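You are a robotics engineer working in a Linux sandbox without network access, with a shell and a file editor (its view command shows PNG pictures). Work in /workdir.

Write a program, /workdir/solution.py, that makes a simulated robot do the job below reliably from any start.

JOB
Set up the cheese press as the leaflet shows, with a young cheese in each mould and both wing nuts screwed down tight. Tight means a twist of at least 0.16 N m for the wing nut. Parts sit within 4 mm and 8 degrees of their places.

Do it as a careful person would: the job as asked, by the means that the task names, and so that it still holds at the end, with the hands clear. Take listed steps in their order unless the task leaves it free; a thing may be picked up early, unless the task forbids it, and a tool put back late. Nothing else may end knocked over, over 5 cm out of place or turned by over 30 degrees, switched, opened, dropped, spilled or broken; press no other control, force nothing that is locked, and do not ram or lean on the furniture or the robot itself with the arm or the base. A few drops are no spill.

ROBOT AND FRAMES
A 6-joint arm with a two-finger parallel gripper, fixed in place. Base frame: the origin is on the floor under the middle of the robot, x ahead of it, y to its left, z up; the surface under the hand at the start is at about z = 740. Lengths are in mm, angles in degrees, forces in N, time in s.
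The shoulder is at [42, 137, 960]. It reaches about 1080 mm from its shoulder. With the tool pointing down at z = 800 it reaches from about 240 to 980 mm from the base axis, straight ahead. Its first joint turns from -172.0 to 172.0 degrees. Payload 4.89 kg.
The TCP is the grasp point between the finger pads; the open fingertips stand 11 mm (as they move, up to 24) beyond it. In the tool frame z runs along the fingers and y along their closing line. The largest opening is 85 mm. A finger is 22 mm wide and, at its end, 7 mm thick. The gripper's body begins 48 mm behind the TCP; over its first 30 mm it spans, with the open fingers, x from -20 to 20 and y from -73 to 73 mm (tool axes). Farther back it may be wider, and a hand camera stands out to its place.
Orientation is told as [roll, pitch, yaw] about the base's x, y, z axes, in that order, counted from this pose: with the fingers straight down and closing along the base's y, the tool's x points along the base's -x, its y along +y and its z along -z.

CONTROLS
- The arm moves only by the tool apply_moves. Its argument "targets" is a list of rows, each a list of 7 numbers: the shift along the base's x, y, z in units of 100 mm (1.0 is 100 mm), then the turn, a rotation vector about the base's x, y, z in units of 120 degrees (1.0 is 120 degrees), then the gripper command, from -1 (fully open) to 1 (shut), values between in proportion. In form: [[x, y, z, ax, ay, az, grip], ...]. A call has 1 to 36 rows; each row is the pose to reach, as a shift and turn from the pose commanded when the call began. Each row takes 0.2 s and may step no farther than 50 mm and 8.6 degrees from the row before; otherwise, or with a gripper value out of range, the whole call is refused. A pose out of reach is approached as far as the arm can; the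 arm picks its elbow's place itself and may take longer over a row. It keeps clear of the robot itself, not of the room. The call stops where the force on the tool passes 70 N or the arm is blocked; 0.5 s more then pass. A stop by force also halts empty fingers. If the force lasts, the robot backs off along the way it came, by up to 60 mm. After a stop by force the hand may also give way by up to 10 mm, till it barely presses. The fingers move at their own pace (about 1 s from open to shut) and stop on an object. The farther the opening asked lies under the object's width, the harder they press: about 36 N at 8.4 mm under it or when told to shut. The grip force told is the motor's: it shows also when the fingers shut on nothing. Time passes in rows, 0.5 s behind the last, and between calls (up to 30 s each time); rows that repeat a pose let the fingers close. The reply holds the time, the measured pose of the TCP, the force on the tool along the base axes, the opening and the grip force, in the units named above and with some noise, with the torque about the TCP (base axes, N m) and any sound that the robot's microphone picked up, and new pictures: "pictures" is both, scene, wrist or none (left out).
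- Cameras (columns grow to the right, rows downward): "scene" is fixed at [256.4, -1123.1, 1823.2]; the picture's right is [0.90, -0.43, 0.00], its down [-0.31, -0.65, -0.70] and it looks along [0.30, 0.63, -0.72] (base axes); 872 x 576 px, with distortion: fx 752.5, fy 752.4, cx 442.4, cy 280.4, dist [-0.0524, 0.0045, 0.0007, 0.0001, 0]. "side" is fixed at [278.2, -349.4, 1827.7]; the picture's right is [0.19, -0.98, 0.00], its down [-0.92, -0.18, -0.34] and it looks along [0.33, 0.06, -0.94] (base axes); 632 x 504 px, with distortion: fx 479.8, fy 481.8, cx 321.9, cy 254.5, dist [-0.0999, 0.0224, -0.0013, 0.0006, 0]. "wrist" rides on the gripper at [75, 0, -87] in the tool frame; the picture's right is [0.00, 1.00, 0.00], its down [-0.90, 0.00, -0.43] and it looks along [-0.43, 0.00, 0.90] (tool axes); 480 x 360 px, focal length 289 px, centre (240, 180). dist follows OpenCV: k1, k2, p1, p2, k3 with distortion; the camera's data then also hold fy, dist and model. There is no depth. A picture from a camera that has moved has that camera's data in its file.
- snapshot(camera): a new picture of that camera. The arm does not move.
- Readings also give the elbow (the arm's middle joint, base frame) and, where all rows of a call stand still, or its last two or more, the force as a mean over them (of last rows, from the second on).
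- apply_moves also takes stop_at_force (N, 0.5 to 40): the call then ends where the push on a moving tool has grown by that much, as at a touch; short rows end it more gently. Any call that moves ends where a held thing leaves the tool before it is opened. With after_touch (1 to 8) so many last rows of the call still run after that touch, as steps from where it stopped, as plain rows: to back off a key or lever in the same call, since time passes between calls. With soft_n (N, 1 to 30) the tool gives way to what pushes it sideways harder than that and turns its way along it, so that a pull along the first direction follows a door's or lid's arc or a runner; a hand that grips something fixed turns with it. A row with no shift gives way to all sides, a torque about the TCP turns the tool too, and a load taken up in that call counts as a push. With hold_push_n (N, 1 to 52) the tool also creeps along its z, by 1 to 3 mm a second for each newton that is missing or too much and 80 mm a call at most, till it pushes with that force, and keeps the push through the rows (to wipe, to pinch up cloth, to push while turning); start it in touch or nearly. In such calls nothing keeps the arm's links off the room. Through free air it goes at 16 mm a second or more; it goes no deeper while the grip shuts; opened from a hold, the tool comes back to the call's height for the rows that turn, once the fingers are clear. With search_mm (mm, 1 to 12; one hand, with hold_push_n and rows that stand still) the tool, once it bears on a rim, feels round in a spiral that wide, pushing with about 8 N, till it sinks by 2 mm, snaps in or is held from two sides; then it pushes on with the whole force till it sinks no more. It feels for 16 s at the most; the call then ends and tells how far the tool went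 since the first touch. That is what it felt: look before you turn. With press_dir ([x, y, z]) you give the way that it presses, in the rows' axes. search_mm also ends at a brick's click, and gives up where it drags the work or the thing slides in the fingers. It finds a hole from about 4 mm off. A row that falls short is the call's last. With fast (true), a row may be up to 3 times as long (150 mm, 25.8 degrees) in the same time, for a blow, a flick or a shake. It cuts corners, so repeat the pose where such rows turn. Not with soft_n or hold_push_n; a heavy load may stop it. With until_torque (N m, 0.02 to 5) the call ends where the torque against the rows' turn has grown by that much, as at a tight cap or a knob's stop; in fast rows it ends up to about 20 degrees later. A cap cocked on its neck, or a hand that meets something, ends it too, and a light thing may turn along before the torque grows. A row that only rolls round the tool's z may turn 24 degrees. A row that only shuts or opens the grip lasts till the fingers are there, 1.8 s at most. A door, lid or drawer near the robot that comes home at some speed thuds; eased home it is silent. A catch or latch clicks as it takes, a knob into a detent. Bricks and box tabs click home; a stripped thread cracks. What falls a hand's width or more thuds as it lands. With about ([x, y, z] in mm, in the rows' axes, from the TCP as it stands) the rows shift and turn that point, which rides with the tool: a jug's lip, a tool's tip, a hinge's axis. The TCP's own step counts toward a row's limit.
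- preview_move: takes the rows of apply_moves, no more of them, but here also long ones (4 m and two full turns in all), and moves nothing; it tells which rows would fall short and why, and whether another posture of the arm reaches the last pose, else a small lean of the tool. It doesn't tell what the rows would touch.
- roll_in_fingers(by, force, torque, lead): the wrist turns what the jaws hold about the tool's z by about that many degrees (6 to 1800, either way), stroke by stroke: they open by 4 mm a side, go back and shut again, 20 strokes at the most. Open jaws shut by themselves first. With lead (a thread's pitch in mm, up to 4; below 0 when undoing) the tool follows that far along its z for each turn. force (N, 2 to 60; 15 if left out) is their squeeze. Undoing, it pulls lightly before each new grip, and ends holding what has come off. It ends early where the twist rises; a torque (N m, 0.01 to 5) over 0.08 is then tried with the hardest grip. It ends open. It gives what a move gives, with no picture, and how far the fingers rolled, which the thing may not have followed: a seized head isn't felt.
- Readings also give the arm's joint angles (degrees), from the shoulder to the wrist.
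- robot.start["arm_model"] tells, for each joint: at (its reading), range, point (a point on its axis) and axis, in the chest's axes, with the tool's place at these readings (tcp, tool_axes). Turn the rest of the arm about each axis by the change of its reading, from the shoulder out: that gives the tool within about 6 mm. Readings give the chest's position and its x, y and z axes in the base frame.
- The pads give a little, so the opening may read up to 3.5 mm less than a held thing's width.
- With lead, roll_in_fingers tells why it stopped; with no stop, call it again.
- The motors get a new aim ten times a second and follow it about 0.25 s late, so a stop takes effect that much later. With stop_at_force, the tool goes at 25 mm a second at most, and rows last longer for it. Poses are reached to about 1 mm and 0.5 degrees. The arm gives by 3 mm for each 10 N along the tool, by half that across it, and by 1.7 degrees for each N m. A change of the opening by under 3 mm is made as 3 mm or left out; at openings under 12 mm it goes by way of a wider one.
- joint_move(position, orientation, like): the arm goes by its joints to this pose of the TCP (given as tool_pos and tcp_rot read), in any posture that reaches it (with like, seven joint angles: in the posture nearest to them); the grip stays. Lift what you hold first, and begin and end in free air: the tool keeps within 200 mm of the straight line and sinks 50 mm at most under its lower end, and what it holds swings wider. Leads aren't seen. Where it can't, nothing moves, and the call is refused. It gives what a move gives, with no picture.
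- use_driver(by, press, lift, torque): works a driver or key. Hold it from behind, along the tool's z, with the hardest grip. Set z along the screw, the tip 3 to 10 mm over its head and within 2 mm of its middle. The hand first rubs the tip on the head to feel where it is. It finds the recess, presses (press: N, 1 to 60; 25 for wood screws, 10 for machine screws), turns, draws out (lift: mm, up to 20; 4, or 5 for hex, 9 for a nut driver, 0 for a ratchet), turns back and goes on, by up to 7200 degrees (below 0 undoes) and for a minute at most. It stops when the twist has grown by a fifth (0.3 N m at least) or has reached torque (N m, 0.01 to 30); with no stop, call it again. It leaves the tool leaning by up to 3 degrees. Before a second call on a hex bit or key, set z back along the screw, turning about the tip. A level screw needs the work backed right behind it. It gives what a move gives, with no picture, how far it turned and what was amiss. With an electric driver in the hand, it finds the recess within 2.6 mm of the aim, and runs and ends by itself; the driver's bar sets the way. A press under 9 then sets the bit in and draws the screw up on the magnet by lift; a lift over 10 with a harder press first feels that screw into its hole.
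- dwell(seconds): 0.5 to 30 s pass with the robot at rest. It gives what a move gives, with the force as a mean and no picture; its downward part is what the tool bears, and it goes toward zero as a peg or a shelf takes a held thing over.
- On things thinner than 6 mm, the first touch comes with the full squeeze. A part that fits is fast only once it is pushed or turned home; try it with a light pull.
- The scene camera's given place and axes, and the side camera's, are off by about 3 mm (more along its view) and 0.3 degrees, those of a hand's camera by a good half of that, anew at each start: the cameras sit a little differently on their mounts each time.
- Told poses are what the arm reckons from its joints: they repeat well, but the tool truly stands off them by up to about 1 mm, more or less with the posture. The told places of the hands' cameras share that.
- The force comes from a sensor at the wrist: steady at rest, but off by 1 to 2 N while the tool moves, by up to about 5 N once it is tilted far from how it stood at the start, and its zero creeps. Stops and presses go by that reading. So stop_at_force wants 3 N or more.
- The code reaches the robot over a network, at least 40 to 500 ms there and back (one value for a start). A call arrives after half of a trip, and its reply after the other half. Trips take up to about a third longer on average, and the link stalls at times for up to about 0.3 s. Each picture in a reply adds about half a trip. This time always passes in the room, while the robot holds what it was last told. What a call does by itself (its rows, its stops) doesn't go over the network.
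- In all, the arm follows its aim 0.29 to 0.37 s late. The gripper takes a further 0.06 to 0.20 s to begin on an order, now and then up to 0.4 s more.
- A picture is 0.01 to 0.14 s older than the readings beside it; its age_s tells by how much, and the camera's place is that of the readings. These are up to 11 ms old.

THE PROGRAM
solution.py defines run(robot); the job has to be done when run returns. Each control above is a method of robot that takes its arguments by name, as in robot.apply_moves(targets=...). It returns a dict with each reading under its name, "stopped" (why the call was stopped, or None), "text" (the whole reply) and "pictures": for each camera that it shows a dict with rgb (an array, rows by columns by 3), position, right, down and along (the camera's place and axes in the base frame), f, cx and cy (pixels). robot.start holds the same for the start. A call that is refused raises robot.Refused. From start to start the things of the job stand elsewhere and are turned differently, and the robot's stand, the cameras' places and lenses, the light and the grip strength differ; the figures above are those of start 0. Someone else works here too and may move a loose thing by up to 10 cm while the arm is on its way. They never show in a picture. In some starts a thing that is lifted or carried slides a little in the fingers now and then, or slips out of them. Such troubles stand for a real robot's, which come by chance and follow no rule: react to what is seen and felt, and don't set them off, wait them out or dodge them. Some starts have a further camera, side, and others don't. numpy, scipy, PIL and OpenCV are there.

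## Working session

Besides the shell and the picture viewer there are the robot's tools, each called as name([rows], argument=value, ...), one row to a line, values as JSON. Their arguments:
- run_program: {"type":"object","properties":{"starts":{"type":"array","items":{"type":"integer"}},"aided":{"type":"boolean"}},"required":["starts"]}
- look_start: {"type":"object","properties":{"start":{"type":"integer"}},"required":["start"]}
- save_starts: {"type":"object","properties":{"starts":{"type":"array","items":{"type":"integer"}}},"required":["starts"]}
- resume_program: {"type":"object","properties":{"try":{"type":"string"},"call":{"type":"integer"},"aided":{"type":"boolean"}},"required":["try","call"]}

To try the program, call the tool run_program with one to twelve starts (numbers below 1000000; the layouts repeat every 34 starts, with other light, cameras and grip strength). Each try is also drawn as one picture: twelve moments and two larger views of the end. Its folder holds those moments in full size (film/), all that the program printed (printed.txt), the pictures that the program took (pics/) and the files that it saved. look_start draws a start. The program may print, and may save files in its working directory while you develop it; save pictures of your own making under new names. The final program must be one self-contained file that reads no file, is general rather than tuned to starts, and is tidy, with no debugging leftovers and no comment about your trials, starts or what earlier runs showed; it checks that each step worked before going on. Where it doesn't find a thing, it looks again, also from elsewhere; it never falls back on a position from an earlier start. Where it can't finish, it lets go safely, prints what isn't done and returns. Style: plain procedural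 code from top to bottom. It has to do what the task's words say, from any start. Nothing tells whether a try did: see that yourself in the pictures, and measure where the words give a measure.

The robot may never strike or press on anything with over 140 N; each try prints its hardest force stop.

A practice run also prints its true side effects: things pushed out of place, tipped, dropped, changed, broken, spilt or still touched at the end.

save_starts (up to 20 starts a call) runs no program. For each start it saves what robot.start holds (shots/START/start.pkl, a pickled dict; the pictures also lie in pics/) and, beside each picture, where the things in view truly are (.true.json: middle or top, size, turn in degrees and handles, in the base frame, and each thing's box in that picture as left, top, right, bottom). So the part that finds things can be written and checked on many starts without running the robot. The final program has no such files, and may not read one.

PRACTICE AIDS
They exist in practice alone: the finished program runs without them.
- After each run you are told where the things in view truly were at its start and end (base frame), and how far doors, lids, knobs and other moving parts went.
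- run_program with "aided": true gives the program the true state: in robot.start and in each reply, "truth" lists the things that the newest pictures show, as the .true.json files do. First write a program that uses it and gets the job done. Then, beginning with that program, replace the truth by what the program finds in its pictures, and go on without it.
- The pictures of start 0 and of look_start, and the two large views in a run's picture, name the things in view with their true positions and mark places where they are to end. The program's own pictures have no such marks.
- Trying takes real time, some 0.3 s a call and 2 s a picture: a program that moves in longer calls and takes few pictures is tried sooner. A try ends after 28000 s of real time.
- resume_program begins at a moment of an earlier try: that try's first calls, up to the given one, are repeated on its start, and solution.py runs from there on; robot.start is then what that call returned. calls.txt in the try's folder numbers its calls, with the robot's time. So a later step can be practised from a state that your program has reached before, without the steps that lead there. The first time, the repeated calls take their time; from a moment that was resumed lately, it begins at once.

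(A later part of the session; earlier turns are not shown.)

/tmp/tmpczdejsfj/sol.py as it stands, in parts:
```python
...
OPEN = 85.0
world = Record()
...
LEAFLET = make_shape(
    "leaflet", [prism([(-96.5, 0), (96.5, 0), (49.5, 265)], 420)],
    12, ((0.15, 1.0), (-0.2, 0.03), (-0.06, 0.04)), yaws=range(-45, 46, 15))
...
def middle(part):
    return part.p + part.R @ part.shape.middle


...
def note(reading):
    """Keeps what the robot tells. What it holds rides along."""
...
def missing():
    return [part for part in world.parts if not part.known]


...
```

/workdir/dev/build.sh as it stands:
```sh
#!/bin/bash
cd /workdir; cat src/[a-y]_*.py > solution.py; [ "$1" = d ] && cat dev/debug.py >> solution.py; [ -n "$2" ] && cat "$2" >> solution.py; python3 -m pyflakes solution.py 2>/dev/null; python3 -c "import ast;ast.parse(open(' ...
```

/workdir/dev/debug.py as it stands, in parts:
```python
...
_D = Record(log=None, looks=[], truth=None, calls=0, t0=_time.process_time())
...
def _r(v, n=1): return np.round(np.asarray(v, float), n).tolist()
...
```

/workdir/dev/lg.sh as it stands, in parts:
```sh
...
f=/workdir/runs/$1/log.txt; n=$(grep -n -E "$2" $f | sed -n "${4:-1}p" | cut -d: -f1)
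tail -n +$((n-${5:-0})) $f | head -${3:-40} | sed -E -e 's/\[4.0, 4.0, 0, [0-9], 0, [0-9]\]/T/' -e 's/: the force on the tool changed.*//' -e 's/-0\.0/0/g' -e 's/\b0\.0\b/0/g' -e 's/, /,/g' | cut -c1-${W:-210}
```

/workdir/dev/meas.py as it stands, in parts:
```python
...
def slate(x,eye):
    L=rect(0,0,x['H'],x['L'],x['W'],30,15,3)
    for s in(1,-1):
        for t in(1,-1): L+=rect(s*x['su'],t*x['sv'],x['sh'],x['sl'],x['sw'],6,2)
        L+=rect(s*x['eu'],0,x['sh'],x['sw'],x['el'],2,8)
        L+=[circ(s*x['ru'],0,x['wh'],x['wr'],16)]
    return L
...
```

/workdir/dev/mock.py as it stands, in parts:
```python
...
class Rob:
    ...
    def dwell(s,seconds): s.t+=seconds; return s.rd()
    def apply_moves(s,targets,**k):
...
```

run_program(starts=[188,192,183,195,199,200,203,181,191,201,178,171])

```text
start 188: the program ran to its end; ended at 1036 s after 525 calls; force stops 0; side effects: none; picture: runs/026_start188/film.png
truly, at the start (base frame, mm): cheese press slate middle [739.0, 376.0, 834.0], turned -91.0 degrees; whey tray middle [559.0, 412.0, 750.0], turned 102.0 degrees; cheese mould middle [734.0, 660.0, 775.0], turned 170.0 degrees; young cheese middle [538.0, 577.0, 760.0], turned -42.0 degrees; beech follower middle [923.0, 600.0, 768.0], turned 63.0 degrees; press spring middle [608.0, 624.0, 756.0], turned -22.0 degrees; cheese mould middle [745.0, 21.0, 775.0], turned 81.0 degrees; young cheese middle [756.0, 152.0, 760.0], turned -76.0 degrees; beech follower middle [615.0, 22.0, 768.0], turned 10.0 degrees; press spring middle [583.0, 194.0, 756.0], turned 72.0 degrees; oak press bar middle [839.0, 365.0, 748.0], turned -89.0 degrees; wing nut middle [964.0, 357.0, 749.0], turned 104.0 degrees; wing nut middle [474.0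, 141.0, 749.0], turned 169.0 degrees
truly, at the end (base frame, mm): cheese press slate middle [739.0, 376.0, 834.0], turned -91.0 degrees; whey tray middle [738.0, 376.0, 776.0], turned 89.0 degrees; cheese mould middle [739.0, 420.0, 805.0], turned 139.0 degrees; young cheese middle [736.0, 331.0, 794.0], turned -42.0 degrees; beech follower middle [737.0, 331.0, 842.0], turned 63.0 degrees; press spring middle [736.0, 259.0, 902.0], turned -51.0 degrees; cheese mould middle [737.0, 331.0, 805.0], turned 121.0 degrees; young cheese middle [739.0, 420.0, 794.0], turned -66.0 degrees; beech follower middle [739.0, 421.0, 842.0], turned 40.0 degrees; press spring middle [741.0, 491.0, 902.0], turned 93.0 degrees; oak press bar middle [739.0, 376.0, 878.0], turned -91.0 degrees; wing nut middle [741.0, 492.0, 930.0], turned -136.0 degrees; wing nut middle [736.0, 260.0, 930.0], turned -150.0 degrees
wing nut tightened to 0.25 N m
wing nut tightened to 0.25 N m
The press is set up.
sim 1035.4 cpu 38

start 192: the program ran to its end; ended at 1096 s after 578 calls; force stops 0; side effects: none; picture: runs/026_start192/film.png
truly, at the start (base frame, mm): cheese press slate middle [807.0, 244.0, 834.0], turned -93.0 degrees; whey tray middle [586.0, 263.0, 750.0], turned -126.0 degrees; cheese mould middle [601.0, 465.0, 775.0], turned 165.0 degrees; young cheese middle [729.0, 553.0, 760.0], turned -118.0 degrees; beech follower middle [995.0, 516.0, 768.0], turned -58.0 degrees; press spring middle [793.0, 683.0, 756.0], turned -136.0 degrees; cheese mould middle [608.0, 76.0, 775.0], turned 167.0 degrees; young cheese middle [842.0, -155.0, 760.0], turned -90.0 degrees; beech follower middle [709.0, 54.0, 768.0], turned 88.0 degrees; press spring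 middle [810.0, -7.0, 756.0], turned -125.0 degrees; oak press bar middle [939.0, 303.0, 748.0], turned -88.0 degrees; wing nut middle [779.0, 478.0, 749.0], turned -76.0 degrees; wing nut middle [860.0, 47.0, 749.0], turned -107.0 degrees
truly, at the end (base frame, mm): cheese press slate middle [807.0, 244.0, 834.0], turned -93.0 degrees; whey tray middle [808.0, 244.0, 776.0], turned -93.0 degrees; cheese mould middle [809.0, 289.0, 805.0], turned 145.0 degrees; young cheese middle [805.0, 198.0, 794.0], turned -141.0 degrees; beech follower middle [805.0, 199.0, 842.0], turned 142.0 degrees; press spring middle [814.0, 360.0, 902.0], turned -160.0 degrees; cheese mould middle [805.0, 198.0, 805.0], turned -163.0 degrees; young cheese middle [809.0, 290.0, 794.0], turned -71.0 degrees; beech follower middle [809.0, 289.0, 842.0], turned 108.0 degrees; press spring middle [801.0, 129.0, 902.0], turned -122.0 degrees; oak press bar middle [807.0, 245.0, 878.0], turned -93.0 degrees; wing nut middle [801.0, 129.0, 930.0], turned -165.0 degrees; wing nut middle [814.0, 360.0, 930.0], turned 34.0 degrees
Trouble: the follower is not where it was.
wing nut tightened to 0.28 N m
wing nut tightened to 0.25 N m
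The press is set up.
sim 1095.4 cpu 45

start 183: the program ran to its end; ended at 1334 s after 635 calls; force stops 0; side effects: none; picture: runs/026_start183/film.png
truly, at the start (base frame, mm): cheese press slate middle [778.0, 348.0, 834.0], turned -84.0 degrees; whey tray middle [583.0, 323.0, 750.0], turned -88.0 degrees; cheese mould middle [739.0, 571.0, 775.0], turned -144.0 degrees; young cheese middle [520.0, 472.0, 760.0], turned 133.0 degrees; beech follower middle [903.0, 561.0, 768.0], turned -91.0 degrees; press spring middle [908.0, 644.0, 756.0], turned -14.0 degrees; cheese mould middle [731.0, 67.0, 775.0], turned 169.0 degrees; young cheese middle [622.0, 76.0, 760.0], turned -72.0 degrees; beech follower middle [762.0, -61.0, 768.0], turned 51.0 degrees; press spring middle [656.0, 176.0, 756.0], turned -138.0 degrees; oak press bar middle [905.0, 369.0, 748.0], turned -91.0 degrees; wing nut middle [739.0, 676.0, 749.0], turned -166.0 degrees; wing nut middle [876.0, 149.0, 749.0], turned 1.0 degrees
truly, at the end (base frame, mm): cheese press slate middle [777.0, 348.0, 834.0], turned -85.0 degrees; whey tray middle [777.0, 348.0, 776.0], turned -84.0 degrees; cheese mould middle [782.0, 303.0, 805.0], turned -136.0 degrees; young cheese middle [771.0, 393.0, 794.0], turned 113.0 degrees; beech follower middle [782.0, 303.0, 842.0], turned -106.0 degrees; press spring middle [766.0, 462.0, 902.0], turned 1.0 degrees; cheese mould middle [772.0, 393.0, 805.0], turned 180.0 degrees; young cheese middle [781.0, 303.0, 794.0], turned -8.0 degrees; beech follower middle [772.0, 392.0, 842.0], turned 91.0 degrees; press spring middle [787.0, 232.0, 902.0], turned -92.0 degrees; oak press bar middle [777.0, 348.0, 878.0], turned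 -85.0 degrees; wing nut middle [788.0, 232.0, 930.0], turned -35.0 degrees; wing nut middle [766.0, 463.0, 930.0], turned -176.0 degrees
Trouble: the wing nut has left the fingers.
Trouble: the cheese has left the fingers.
wing nut tightened to 0.29 N m
wing nut tightened to 0.25 N m
The press is set up.
sim 1333.3 cpu 50

start 195: the program ran to its end; ended at 1176 s after 549 calls; force stops 0; side effects: none; picture: runs/026_start195/film.png
truly, at the start (base frame, mm): cheese press slate middle [789.0, 282.0, 834.0], turned -90.0 degrees; whey tray middle [576.0, 364.0, 750.0], turned -166.0 degrees; cheese mould middle [890.0, 507.0, 775.0], turned 9.0 degrees; young cheese middle [695.0, 606.0, 760.0], turned 16.0 degrees; beech follower middle [797.0, 510.0, 768.0], turned 27.0 degrees; press spring middle [762.0, 590.0, 756.0], turned 170.0 degrees; cheese mould middle [895.0, 39.0, 775.0], turned -57.0 degrees; young cheese middle [724.0, 71.0, 760.0], turned 79.0 degrees; beech follower middle [763.0, -117.0, 768.0], turned -137.0 degrees; press spring middle [986.0, 258.0, 756.0], turned 92.0 degrees; oak press bar middle [895.0, 282.0, 748.0], turned -88.0 degrees; wing nut middle [641.0, 501.0, 749.0], turned -48.0 degrees; wing nut middle [593.0, 72.0, 749.0], turned -73.0 degrees
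truly, at the end (base frame, mm): cheese press slate middle [789.0, 282.0, 834.0], turned -90.0 degrees; whey tray middle [789.0, 282.0, 776.0], turned 91.0 degrees; cheese mould middle [790.0, 236.0, 805.0], turned -5.0 degrees; young cheese middle [791.0, 236.0, 794.0], turned -3.0 degrees; beech follower middle [790.0, 236.0, 842.0], turned 17.0 degrees; press spring middle [789.0, 165.0, 902.0], turned 130.0 degrees; cheese mould middle [788.0, 328.0, 805.0], turned -14.0 degrees; young cheese middle [788.0, 329.0, 794.0], turned 99.0 degrees; beech follower middle [788.0, 327.0, 842.0], turned -97.0 degrees; press spring middle [788.0, 397.0, 902.0], turned 108.0 degrees; oak press bar middle [789.0, 281.0, 878.0], turned -90.0 degrees; wing nut middle [790.0, 166.0, 930.0], turned -159.0 degrees; wing nut middle [788.0, 398.0, 930.0], turned 35.0 degrees
Trouble: the tray has left the fingers.
wing nut tightened to 0.26 N m
wing nut tightened to 0.28 N m
The press is set up.
sim 1175.7 cpu 39

start 199: the program ran to its end; ended at 1328 s after 581 calls; force stops 0; side effects: none; picture: runs/026_start199/film.png
truly, at the start (base frame, mm): cheese press slate middle [758.0, 184.0, 834.0], turned -92.0 degrees; whey tray middle [513.0, 140.0, 750.0], turned 146.0 degrees; cheese mould middle [613.0, 457.0, 775.0], turned -44.0 degrees; young cheese middle [781.0, 603.0, 760.0], turned -130.0 degrees; beech follower middle [609.0, 347.0, 768.0], turned -101.0 degrees; press spring middle [753.0, 403.0, 756.0], turned 101.0 degrees; cheese mould middle [738.0, -96.0, 775.0], turned -7.0 degrees; young cheese middle [559.0, -135.0, 760.0], turned 89.0 degrees; beech follower middle [839.0, -21.0, 768.0], turned -89.0 degrees; press spring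 middle [547.0, -29.0, 756.0], turned -142.0 degrees; oak press bar middle [924.0, 390.0, 748.0], turned 110.0 degrees; wing nut middle [590.0, 591.0, 749.0], turned -154.0 degrees; wing nut middle [656.0, -183.0, 749.0], turned 156.0 degrees
truly, at the end (base frame, mm): cheese press slate middle [758.0, 184.0, 834.0], turned -92.0 degrees; whey tray middle [758.0, 184.0, 776.0], turned 87.0 degrees; cheese mould middle [759.0, 229.0, 805.0], turned -73.0 degrees; young cheese middle [759.0, 230.0, 794.0], turned -157.0 degrees; beech follower middle [759.0, 229.0, 842.0], turned -120.0 degrees; press spring middle [763.0, 299.0, 902.0], turned 92.0 degrees; cheese mould middle [756.0, 138.0, 805.0], turned 43.0 degrees; young cheese middle [756.0, 137.0, 794.0], turned 128.0 degrees; beech follower middle [756.0, 138.0, 842.0], turned -69.0 degrees; press spring middle [754.0, 68.0, 902.0], turned -132.0 degrees; oak press bar middle [758.0, 184.0, 878.0], turned 88.0 degrees; wing nut middle [763.0, 300.0, 930.0], turned -178.0 degrees; wing nut middle [754.0, 68.0, 930.0], turned -167.0 degrees
Trouble: the wing nut does not go in.
wing nut tightened to 0.26 N m
wing nut tightened to 0.25 N m
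The press is set up.
sim 1327.0 cpu 33

start 200: the program ran to its end; ended at 1105 s after 525 calls; force stops 0; side effects: none; picture: runs/026_start200/film.png
truly, at the start (base frame, mm): cheese press slate middle [781.0, 267.0, 834.0], turned -85.0 degrees; whey tray middle [543.0, 293.0, 750.0], turned 42.0 degrees; cheese mould middle [996.0, 499.0, 775.0], turned 118.0 degrees; young cheese middle [832.0, 460.0, 760.0], turned -165.0 degrees; beech follower middle [951.0, 361.0, 768.0], turned -173.0 degrees; press spring middle [620.0, 468.0, 756.0], turned -129.0 degrees; cheese mould middle [700.0, 38.0, 775.0], turned -32.0 degrees; young cheese middle [713.0, -72.0, 760.0], turned 144.0 degrees; beech follower middle [545.0, 125.0, 768.0], turned -95.0 degrees; press spring middle [661.0, 138.0, 756.0], turned 141.0 degrees; oak press bar middle [888.0, 250.0, 748.0], turned -90.0 degrees; wing nut middle [951.0, 239.0, 749.0], turned -13.0 degrees; wing nut middle [742.0, -167.0, 749.0], turned 57.0 degrees
truly, at the end (base frame, mm): cheese press slate middle [781.0, 267.0, 834.0], turned -85.0 degrees; whey tray middle [780.0, 266.0, 776.0], turned 95.0 degrees; cheese mould middle [783.0, 221.0, 805.0], turned 132.0 degrees; young cheese middle [776.0, 309.0, 794.0], turned 154.0 degrees; beech follower middle [784.0, 221.0, 842.0], turned 176.0 degrees; press spring middle [771.0, 381.0, 902.0], turned -148.0 degrees; cheese mould middle [776.0, 310.0, 805.0], turned -22.0 degrees; young cheese middle [783.0, 221.0, 794.0], turned -173.0 degrees; beech follower middle [775.0, 310.0, 842.0], turned -85.0 degrees; press spring middle [791.0, 150.0, 902.0], turned 142.0 degrees; oak press bar middle [781.0, 266.0, 878.0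], turned -85.0 degrees; wing nut middle [771.0, 382.0, 930.0], turned -142.0 degrees; wing nut middle [791.0, 151.0, 930.0], turned -161.0 degrees
wing nut tightened to 0.26 N m
wing nut tightened to 0.25 N m
The press is set up.
sim 1104.7 cpu 40

start 203: the program ran to its end; ended at 1052 s after 544 calls; force stops 0; side effects: none; picture: runs/026_start203/film.png
truly, at the start (base frame, mm): cheese press slate middle [723.0, 250.0, 834.0], turned -90.0 degrees; whey tray middle [518.0, 369.0, 750.0], turned -175.0 degrees; cheese mould middle [714.0, 634.0, 775.0], turned 72.0 degrees; young cheese middle [527.0, 497.0, 760.0], turned 172.0 degrees; beech follower middle [671.0, 472.0, 768.0], turned -149.0 degrees; press spring middle [748.0, 457.0, 756.0], turned 2.0 degrees; cheese mould middle [517.0, -69.0, 775.0], turned 8.0 degrees; young cheese middle [615.0, 61.0, 760.0], turned -69.0 degrees; beech follower middle [531.0, 229.0, 768.0], turned -63.0 degrees; press spring middle [608.0, 256.0, 756.0], turned 127.0 degrees; oak press bar middle [830.0, 271.0, 748.0], turned -86.0 degrees; wing nut middle [853.0, 461.0, 749.0], turned -141.0 degrees; wing nut middle [683.0, -54.0, 749.0], turned 31.0 degrees
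truly, at the end (base frame, mm): cheese press slate middle [723.0, 250.0, 834.0], turned -90.0 degrees; whey tray middle [723.0, 250.0, 776.0], turned 90.0 degrees; cheese mould middle [722.0, 294.0, 805.0], turned 73.0 degrees; young cheese middle [723.0, 207.0, 794.0], turned 144.0 degrees; beech follower middle [723.0, 295.0, 842.0], turned -169.0 degrees; press spring middle [723.0, 365.0, 902.0], turned -6.0 degrees; cheese mould middle [723.0, 206.0, 805.0], turned 58.0 degrees; young cheese middle [722.0, 293.0, 794.0], turned -68.0 degrees; beech follower middle [724.0, 206.0, 842.0], turned -63.0 degrees; press spring middle [722.0, 134.0, 902.0], turned 117.0 degrees; oak press bar middle [722.0, 250.0, 878.0], turned -90.0 degrees; wing nut middle [723.0, 366.0, 930.0], turned 38.0 degrees; wing nut middle [723.0, 134.0, 930.0], turned 18.0 degrees
Trouble: the cheese has shifted.
wing nut tightened to 0.26 N m
wing nut tightened to 0.26 N m
The press is set up.
sim 1052.0 cpu 35

start 181: the program ran to its end; ended at 1284 s after 581 calls; force stops 0; side effects: none; picture: runs/026_start181/film.png
truly, at the start (base frame, mm): cheese press slate middle [734.0, 266.0, 834.0], turned -92.0 degrees; whey tray middle [529.0, 203.0, 750.0], turned -145.0 degrees; cheese mould middle [918.0, 571.0, 775.0], turned -168.0 degrees; young cheese middle [640.0, 682.0, 760.0], turned -5.0 degrees; beech follower middle [560.0, 350.0, 768.0], turned -50.0 degrees; press spring middle [725.0, 443.0, 756.0], turned -29.0 degrees; cheese mould middle [631.0, 22.0, 775.0], turned -150.0 degrees; young cheese middle [468.0, -12.0, 760.0], turned 143.0 degrees; beech follower middle [838.0, -55.0, 768.0], turned 168.0 degrees; press spring middle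 [772.0, -87.0, 756.0], turned -36.0 degrees; oak press bar middle [858.0, 306.0, 748.0], turned -87.0 degrees; wing nut middle [814.0, 527.0, 749.0], turned -118.0 degrees; wing nut middle [764.0, 48.0, 749.0], turned 155.0 degrees
truly, at the end (base frame, mm): cheese press slate middle [734.0, 266.0, 834.0], turned -92.0 degrees; whey tray middle [735.0, 266.0, 776.0], turned -92.0 degrees; cheese mould middle [733.0, 222.0, 805.0], turned -170.0 degrees; young cheese middle [733.0, 222.0, 794.0], turned -34.0 degrees; beech follower middle [735.0, 310.0, 842.0], turned -60.0 degrees; press spring middle [730.0, 151.0, 902.0], turned -42.0 degrees; cheese mould middle [735.0, 311.0, 805.0], turned -129.0 degrees; young cheese middle [736.0, 310.0, 794.0], turned 173.0 degrees; beech follower middle [733.0, 222.0, 842.0], turned -172.0 degrees; press spring middle [739.0, 382.0, 902.0], turned 15.0 degrees; oak press bar middle [734.0, 267.0, 878.0], turned -92.0 degrees; wing nut middle [730.0, 150.0, 930.0], turned -169.0 degrees; wing nut middle [738.0, 382.0, 930.0], turned -167.0 degrees
Trouble: the wing nut does not go in.
wing nut tightened to 0.25 N m
wing nut tightened to 0.28 N m
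The press is set up.
sim 1283.7 cpu 35

start 191: the program ran to its end; ended at 1109 s after 558 calls; force stops 0; side effects: none; picture: runs/026_start191/film.png
truly, at the start (base frame, mm): cheese press slate middle [781.0, 225.0, 834.0], turned -94.0 degrees; whey tray middle [648.0, 200.0, 750.0], turned -90.0 degrees; cheese mould middle [725.0, 527.0, 775.0], turned 103.0 degrees; young cheese middle [638.0, 395.0, 760.0], turned -27.0 degrees; beech follower middle [911.0, 482.0, 768.0], turned -119.0 degrees; press spring middle [739.0, 403.0, 756.0], turned 59.0 degrees; cheese mould middle [734.0, -82.0, 775.0], turned -83.0 degrees; young cheese middle [584.0, -52.0, 760.0], turned -1.0 degrees; beech follower middle [538.0, 118.0, 768.0], turned 57.0 degrees; press spring middle [658.0, 0.0, 756.0], turned -28.0 degrees; oak press bar middle [906.0, 185.0, 748.0], turned -94.0 degrees; wing nut middle [865.0, 565.0, 749.0], turned -72.0 degrees; wing nut middle [879.0, -12.0, 749.0], turned -13.0 degrees
truly, at the end (base frame, mm): cheese press slate middle [781.0, 225.0, 834.0], turned -94.0 degrees; whey tray middle [781.0, 224.0, 776.0], turned -94.0 degrees; cheese mould middle [785.0, 269.0, 805.0], turned 74.0 degrees; young cheese middle [785.0, 268.0, 794.0], turned -38.0 degrees; beech follower middle [777.0, 180.0, 842.0], turned -129.0 degrees; press spring middle [790.0, 339.0, 902.0], turned 58.0 degrees; cheese mould middle [777.0, 180.0, 805.0], turned -33.0 degrees; young cheese middle [776.0, 181.0, 794.0], turned 37.0 degrees; beech follower middle [785.0, 269.0, 842.0], turned 68.0 degrees; press spring middle [772.0, 108.0, 902.0], turned -19.0 degrees; oak press bar middle [781.0, 225.0, 878.0], turned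 -94.0 degrees; wing nut middle [772.0, 109.0, 930.0], turned -53.0 degrees; wing nut middle [790.0, 340.0, 930.0], turned -149.0 degrees
Trouble: the wing nut is not where it was.
wing nut tightened to 0.25 N m
wing nut tightened to 0.26 N m
The press is set up.
sim 1108.3 cpu 38

start 201: the program ran to its end; ended at 1270 s after 545 calls; force stops 0; side effects: none; picture: runs/026_start201/film.png
truly, at the start (base frame, mm): cheese press slate middle [719.0, 377.0, 834.0], turned -85.0 degrees; whey tray middle [506.0, 451.0, 750.0], turned -137.0 degrees; cheese mould middle [579.0, 269.0, 775.0], turned -128.0 degrees; young cheese middle [612.0, 628.0, 760.0], turned 91.0 degrees; beech follower middle [935.0, 578.0, 768.0], turned 154.0 degrees; press spring middle [764.0, 559.0, 756.0], turned -12.0 degrees; cheese mould middle [547.0, 72.0, 775.0], turned 62.0 degrees; young cheese middle [708.0, -42.0, 760.0], turned -117.0 degrees; beech follower middle [686.0, 135.0, 768.0], turned -93.0 degrees; press spring middle [591.0, 168.0, 756.0], turned -119.0 degrees; oak press bar middle [837.0, 445.0, 748.0], turned -87.0 degrees; wing nut middle [901.0, 427.0, 749.0], turned 178.0 degrees; wing nut middle [820.0, 122.0, 749.0], turned -42.0 degrees
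truly, at the end (base frame, mm): cheese press slate middle [719.0, 377.0, 834.0], turned -85.0 degrees; whey tray middle [719.0, 376.0, 776.0], turned -84.0 degrees; cheese mould middle [714.0, 421.0, 805.0], turned -128.0 degrees; young cheese middle [722.0, 332.0, 794.0], turned 82.0 degrees; beech follower middle [722.0, 331.0, 842.0], turned 149.0 degrees; press spring middle [709.0, 492.0, 902.0], turned -14.0 degrees; cheese mould middle [723.0, 331.0, 805.0], turned 111.0 degrees; young cheese middle [713.0, 421.0, 794.0], turned -97.0 degrees; beech follower middle [714.0, 421.0, 842.0], turned -83.0 degrees; press spring middle [730.0, 263.0, 902.0], turned -116.0 degrees; oak press bar middle [720.0, 378.0, 878.0], turned -84.0 degrees; wing nut middle [730.0, 262.0, 930.0], turned -152.0 degrees; wing nut middle [708.0, 493.0, 930.0], turned -135.0 degrees
wing nut tightened to 0.25 N m
wing nut tightened to 0.26 N m
The press is set up.
sim 1269.0 cpu 32

start 178: the program ran to its end; ended at 1199 s after 562 calls; force stops 0; side effects: none; picture: runs/026_start178/film.png
truly, at the start (base frame, mm): cheese press slate middle [723.0, 250.0, 834.0], turned -90.0 degrees; whey tray middle [466.0, 213.0, 750.0], turned 6.0 degrees; cheese mould middle [588.0, 409.0, 775.0], turned -126.0 degrees; young cheese middle [791.0, 468.0, 760.0], turned 0.0 degrees; beech follower middle [581.0, 563.0, 768.0], turned -142.0 degrees; press spring middle [881.0, 238.0, 756.0], turned 59.0 degrees; cheese mould middle [689.0, -8.0, 775.0], turned 99.0 degrees; young cheese middle [808.0, -31.0, 760.0], turned -86.0 degrees; beech follower middle [598.0, 29.0, 768.0], turned -178.0 degrees; press spring middle [604.0, 139.0, 756.0], turned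 -151.0 degrees; oak press bar middle [827.0, 240.0, 748.0], turned -91.0 degrees; wing nut middle [902.0, 414.0, 749.0], turned 39.0 degrees; wing nut middle [601.0, -37.0, 749.0], turned 176.0 degrees
truly, at the end (base frame, mm): cheese press slate middle [723.0, 250.0, 834.0], turned -90.0 degrees; whey tray middle [723.0, 250.0, 776.0], turned -90.0 degrees; cheese mould middle [723.0, 206.0, 805.0], turned -124.0 degrees; young cheese middle [724.0, 206.0, 794.0], turned -30.0 degrees; beech follower middle [722.0, 295.0, 842.0], turned 179.0 degrees; press spring middle [723.0, 365.0, 902.0], turned 76.0 degrees; cheese mould middle [722.0, 295.0, 805.0], turned 140.0 degrees; young cheese middle [722.0, 295.0, 794.0], turned -68.0 degrees; beech follower middle [724.0, 206.0, 842.0], turned -148.0 degrees; press spring middle [723.0, 135.0, 902.0], turned -164.0 degrees; oak press bar middle [723.0, 251.0, 878.0], turned -90.0 degrees; wing nut middle [723.0, 134.0, 930.0], turned -34.0 degrees; wing nut middle [723.0, 366.0, 930.0], turned 36.0 degrees
wing nut tightened to 0.25 N m
wing nut tightened to 0.25 N m
The press is set up.
sim 1198.0 cpu 33

start 171: the program ran to its end; ended at 1044 s after 499 calls; force stops 0; side effects: none; picture: runs/026_start171/film.png
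truly, at the start (base frame, mm): cheese press slate middle [773.0, 294.0, 834.0], turned -87.0 degrees; whey tray middle [515.0, 298.0, 750.0], turned -25.0 degrees; cheese mould middle [617.0, 485.0, 775.0], turned 46.0 degrees; young cheese middle [816.0, 503.0, 760.0], turned 155.0 degrees; beech follower middle [910.0, 620.0, 768.0], turned -32.0 degrees; press spring middle [762.0, 586.0, 756.0], turned -58.0 degrees; cheese mould middle [537.0, 132.0, 775.0], turned -14.0 degrees; young cheese middle [736.0, 30.0, 760.0], turned 119.0 degrees; beech follower middle [589.0, 16.0, 768.0], turned 83.0 degrees; press spring middle [739.0, -96.0, 756.0], turned -16.0 degrees; oak press bar middle [896.0, 220.0, 748.0], turned -96.0 degrees; wing nut middle [651.0, 639.0, 749.0], turned 62.0 degrees; wing nut middle [874.0, -113.0, 749.0], turned 134.0 degrees
truly, at the end (base frame, mm): cheese press slate middle [773.0, 294.0, 834.0], turned -87.0 degrees; whey tray middle [773.0, 294.0, 776.0], turned -87.0 degrees; cheese mould middle [771.0, 339.0, 805.0], turned 14.0 degrees; young cheese middle [774.0, 250.0, 794.0], turned 174.0 degrees; beech follower middle [771.0, 339.0, 842.0], turned -42.0 degrees; press spring middle [779.0, 177.0, 902.0], turned -87.0 degrees; cheese mould middle [775.0, 249.0, 805.0], turned 26.0 degrees; young cheese middle [770.0, 340.0, 794.0], turned 137.0 degrees; beech follower middle [775.0, 250.0, 842.0], turned 112.0 degrees; press spring middle [768.0, 409.0, 902.0], turned 25.0 degrees; oak press bar middle [773.0, 294.0, 878.0], turned -87.0 degrees; wing nut middle [779.0, 178.0, 930.0], turned 22.0 degrees; wing nut middle [767.0, 410.0, 930.0], turned 36.0 degrees
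wing nut tightened to 0.25 N m
wing nut tightened to 0.29 N m
The press is set up.
sim 1043.3 cpu 30
```

```bash
cd /workdir; cat > dev/scan.sh <<'E'
#!/bin/bash
# unusual reply texts and the largest forces of a batch
for f in /workdir/runs/$1_*/log.txt; do
 echo -n "$(basename $(dirname $f)) maxF $(grep -oE ' F \[[^]]*\]' $f | tr -d 'F[],' | awk '{m=sqrt($1*$1+$2*$2+$3*$3); if(m>M)M=m} END{printf "%.0f",M}') "
 grep -E '^ +[0-9]+ t' $f | sed -E 's/.* w [-0-9.]+ [-0-9.]+ ?//' | tr '|' '\n' | sed -E 's/^ +//; s/ +$//; s/-?[0-9]+(\.[0-9]+)?/N/g' | grep -vE '^$|force on the tool changed|torque against|mean' | cut -c1-60 | sort | uniq -c | awk '{$1=$1; printf "[%s] ", $0}'; echo
done
E
chmod +x dev/scan.sh; dev/scan.sh 026 | cut -c1-330; for r in 199 181; do n=$(grep -n -E 'start_thread False|does not go in' runs/026_start$r/log.txt | head -1 | cut -d: -f1); echo == $r; sed -n "$((n-22)),$((n+2))p" runs/026_start$r/log.txt | sed -E -e 's/: the force on the tool changed.*//' -e 's/-0\.0/0/g' -e 's/, /,/g' | cut -c1-190; done
```

```text
026_start171 maxF 5 [2 stopped in row N: the torque grew by the amount asked; the c] 
026_start178 maxF 6 [1 stopped in row N: it sank and bears again, or is held from t] [2 stopped in row N: the torque grew by the amount asked; the c] [1 the tool went since the first touch: [N, N, N]] 
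026_start181 maxF 6 [1 stopped in row N: the held thing left the tool; the commande] [2 stopped in row N: the torque grew by the amount asked; the c] [1 the tool went since the first touch: [N, N, N]] 
026_start183 maxF 6 [1 heard: thud] [1 stopped in row N: it sank and bears again, or is held from t] [3 stopped in row N: the held thing left the tool; the commande] [2 stopped in row N: the torque grew by the amount asked; the c] [1 the tool went since the first touch: [N, N, N]] 
026_start188 maxF 5 [2 stopped in row N: the torque grew by the amount asked; the c] 
026_start191 maxF 5 [2 stopped in row N: the torque grew by the amount asked; the c] 
026_start192 maxF 5 [1 stopped in row N: it sank and bears again, or is held from t] [2 stopped in row N: the torque grew by the amount asked; the c] [1 the tool went since the first touch: [N, N, N]] 
026_start195 maxF 5 [1 heard: thud] [1 stopped in row N: the held thing left the tool; the commande] [2 stopped in row N: the torque grew by the amount asked; the c] 
026_start199 maxF 6 [2 stopped in row N: the torque grew by the amount asked; the c] 
026_start200 maxF 5 [2 stopped in row N: the torque grew by the amount asked; the c] 
026_start201 maxF 6 [1 stopped in row N: it sank and bears again, or is held from t] [2 stopped in row N: the torque grew by the amount asked; the c] [1 the tool went since the first touch: [N, N, N]] 
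026_start203 maxF 4 [2 stopped in row N: the held thing left the tool; the commande] [2 stopped in row N: the torque grew by the amount asked; the c] 
== 199
    314 t715.3 n3 [608.7,558.9,814.6] [-0.3,-0.1,-48.3] F [-0.1,-0.3,-0.1] T 0.02 w 56.4 0.1 
    315 t719.1 n13 stop_=5 [609.0,559.0,770.1] [-0.3,-0.1,-48.3] F [-0.5,-0.2,0.1] T 0.04 w 56.4 0.0 
  lower short -0.2
    316 LOOK 102
  fit wing nut v1 [1.5,1.5,0,0,0,8] s=0.80 moved [0.4,-0.2,0.0] [0,0,0.0] at [608.9,559.5,739.9] 
    317 t722.6 n2 [609.0,559.0,770.4] [-0.1,-0.1,-48.3] F [0.0,-0.1,2.7] T 0.03 w 44.0 39.9 
    318 LOOK 103
  fit wing nut v1 [1,0.5,0.1,0.3,0.3,1] s=0.75 moved [-0.1,-0.1,0.0] [0.0,0,-0.1] at [608.6,559.2,739.9] 
    319 t725.0 n3 [608.1,558.7,799.2] [-0.1,-0.1,-48.3] F [-0.4,0.3,-1.4] T 01 w 44.0 39.9 
insert wing nut slate   cpu 30
    320 t732.3 n31 [762.2,299.7,982.7] [-0.1,-0.1,113.1] F [-0.6,0.3,-0.4] T 0.0 w 44.0 39.5 
    321 LOOK 104
  fit wing nut v1 [0.1,0.1,0.1,0.1,0.3,0.2] s=0.86 moved [0,0.0,0.0] [0.0,0.0,0] at [762.5,299.4,952.2] 
  check_grasp support 0.86/0.75 grasp [0.5,-0.1,30.5] 
  check_base slate support 0.93
    322 t734.7 n3 [762.6,300.3,969.9] [-0.1,-0.1,113.1] F [-0.3,0.1,0.6] T 0.02 w 44.0 39.6 
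    323 t737.8 n10 stop_=4 [762.8,300.4,957.8] [-0.1,0.0,113.1] F [0.0,0.8,1.7] T 0.03 w 44.0 39.4 
  lower short 0.9
    324 t741.5 n12 hold_=3 [762.3,300.4,957.6] [0.1,0.2,-126.7] F [-0.1,-0.6,2.6] T 0.02 w 44.0 39.2 
    325 t743.0 n2 [762.3,300.3,957.6] [0.1,0.2,-126.9] F [-0.2,-0.6,2.4] T 0.02 w 44.0 39.6 
    326 t744.7 n3 [762.1,300.4,959.1] [0.0,0.1,-126.6] F [-0.3,-0.3,-0.5] T 0.02 w 44.0 39.7 
    327 t746.0 n1 [762.3,300.3,957.5] [0.1,0.2,-126.6] F [-0.1,-0.2,2.1] T 0.01 w 44.0 39.0 
  start_thread False
    328 t747.8 n3 [762.1,300.3,976.6] [0.1,0.1,-126.6] F [-0.5,-0.2,-0.9] T 01 w 44.0 39.5 
!! put_in the wing nut does not go in
== 181
  lower short 0
    285 LOOK 97
  fit wing nut v1 [1.5,1.5,0,0,0,8] s=0.75 moved [-0.1,0.2,0.0] [0,0.0,0.5] at [534.0,66.2,739.0] 
    286 t643.1 n2 [534.0,66.1,769.6] [0.0,-0.2,-132.7] F [-0.2,0.1,4.3] T 0.02 w 44.0 35.6 
    287 LOOK 98
  fit wing nut v1 [1,0.5,0.1,0.3,0.3,1] s=0.69 moved [-0.2,0.2,0] [0,0,-0.3] at [533.8,66.3,739.0] 
    288 t645.3 n3 [534.1,66.0,799.4] [0.0,-0.2,-132.7] F [0.0,0.1,0.1] T 0.0 w 44.0 35.2 
insert wing nut slate   cpu 32
    289 t652.2 n29 [671.2,124.4,971.9] [0.1,-0.2,32.5] F [-0.3,-0.2,0.1] T 0.01 w 44.0 35.9 
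    290 t655.5 n11 [729.6,149.7,982.7] [-0.2,-0.6,102.6] F [-0.3,0.2,0.0] T 0.0 w 43.6 35.0 
    291 LOOK 99
  fit wing nut v1 [0.1,0.1,0.1,0.1,0.3,0.2] s=0.42 moved [0.0,0.0,0.0] [0.0,0,0.0] at [730.0,150.0,952.1] 
  fit wing nut v1 [3,0.2,3,0.1,5,0.5] s=0.57 moved [-0.2,1.1,-0.4] [3.5,0.8,0.2] at [729.6,151.8,951.8] 
  check_grasp support 0.57/0.69 grasp [-1.8,-0.4,31.0] 
  check_base slate support 0.81
    292 t658.0 n3 [729.7,150.3,969.8] [0.1,3.6,102.5] F [-0.1,-0.3,0.4] T 0.01 w 43.6 34.8 
    293 t661.0 n10 stop_=4 [730.3,149.7,956.9] [0.1,3.5,102.5] F [0.9,-0.8,0.9] T 0.02 w 43.6 35.1 
  lower short 0.4
    294 t664.5 n12 hold_=3 [729.7,149.5,956.6] [0.0,3.5,-137.7] F [0.5,-0.7,3.2] T 0.03 w 43.6 35.0 
    295 t666.0 n2 [729.7,149.5,956.6] [0.0,3.5,-137.8] F [0.5,-0.5,3.1] T 0.01 w 43.6 34.8 
    296 t667.6 n3 [729.6,149.7,958.6] [-0.1,3.4,-137.5] F [0.2,0.1,0.2] T 0.01 w 43.6 35.3 
    297 t668.9 n1 [729.8,149.6,956.7] [0.0,3.4,-137.5] F [0.7,0.0,1.1] T 0.0 w 43.6 34.7 
  start_thread False
    298 t670.5 n3 [729.5,149.7,976.2] [-0.1,3.4,-137.5] F [-0.2,0.5,-0.3] T 0.0 w 43.6 35.1 
!! put_in the wing nut does not go in
```

```bash
cd /workdir && rm -rf src_026 && cp -r src src_026 && cat > dev/drop.py <<'E'

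# ---- practice harness: lets the carried part go over the press, to try the recovery
_F = Record(armed=False, step=-1, seen=[], rng=None, first=0)
_put_in2, _send2, _insert2, _recover2 = put_in, send, insert, recover
def put_in(part, base, offset):
    if _F.rng is None:
        seed = int(abs(world.slate.p[:2]).sum() * 1000) % 100000
        _F.rng = np.random.default_rng(seed); _F.first = int(_F.rng.choice([0, 1, 1, 3, 3, 5, 5, 7, 8, 8, 10, 10]))
    if not any(p is part for p in _F.seen):
        _F.seen.append(part); _F.step += 1; _F.todo = _F.step >= _F.first
    return _put_in2(part, base, offset)
def insert(*a):
    _F.armed, _F.todo = _F.todo, False
    try: return _insert2(*a)
    finally: _F.armed = False
def send(steps, **options):
    if _F.armed and world.held and not options and len(steps) > 5:
        P = np.array([middle(world.held) + s for s, _ in steps]); L = (P - world.slate.p) @ world.slate.R
        over = np.flatnonzero((abs(L[:, 0]) < 150) & (abs(L[:, 1]) < 75) & (np.arange(len(P)) > 2))
        if len(over):
            k = int(_F.rng.choice(over[:5])); _F.armed = False
            g = lambda w: 1 - 2 * min(w, OPEN) / OPEN
            rows = [[*map(float, (*s / 100, *r / 120, g(world.opening if i < k else world.width + 12)))] for i, (s, r) in enumerate(steps[:k + 2])]
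            note(world.robot.apply_moves(targets=rows)); world.aim = world.tool
            note(world.robot.dwell(seconds=3))
            print(f"DROP {world.held.shape.name} step {_F.step} call {_D.calls} at {_r(L[k], 0)}")
            _F.report = world.held.shape.name
            return False
    return _send2(steps, **options)
def recover():
    try: _recover2()
    finally:
        if getattr(_F, "report", None):
            T = [t for t in (_D.truth or []) if t["name"].split()[-1] == _F.report.split()[-1]]
            print("  truth", [(_r((np.array(t["centre"]) - world.slate.p) @ world.slate.R, 0), t["tilt"]) for t in T], "missing", [p.shape.name for p in missing()])
            _F.report = None
def insist(action, *arguments):
    for world.mishaps in range(4):
        try:
            if world.mishaps:
                recover()
            return action(*arguments)
        except RuntimeError as error:
            print(f"T: {error}.")
            if not getattr(_F, "report", None) and any(p.shape is not LEAFLET for p in missing()) and world.mishaps: break
    raise RuntimeError("stop")
def screw_down(nut): pass
E
dev/build.sh d dev/drop.py
```

```text
1653 solution.py
```

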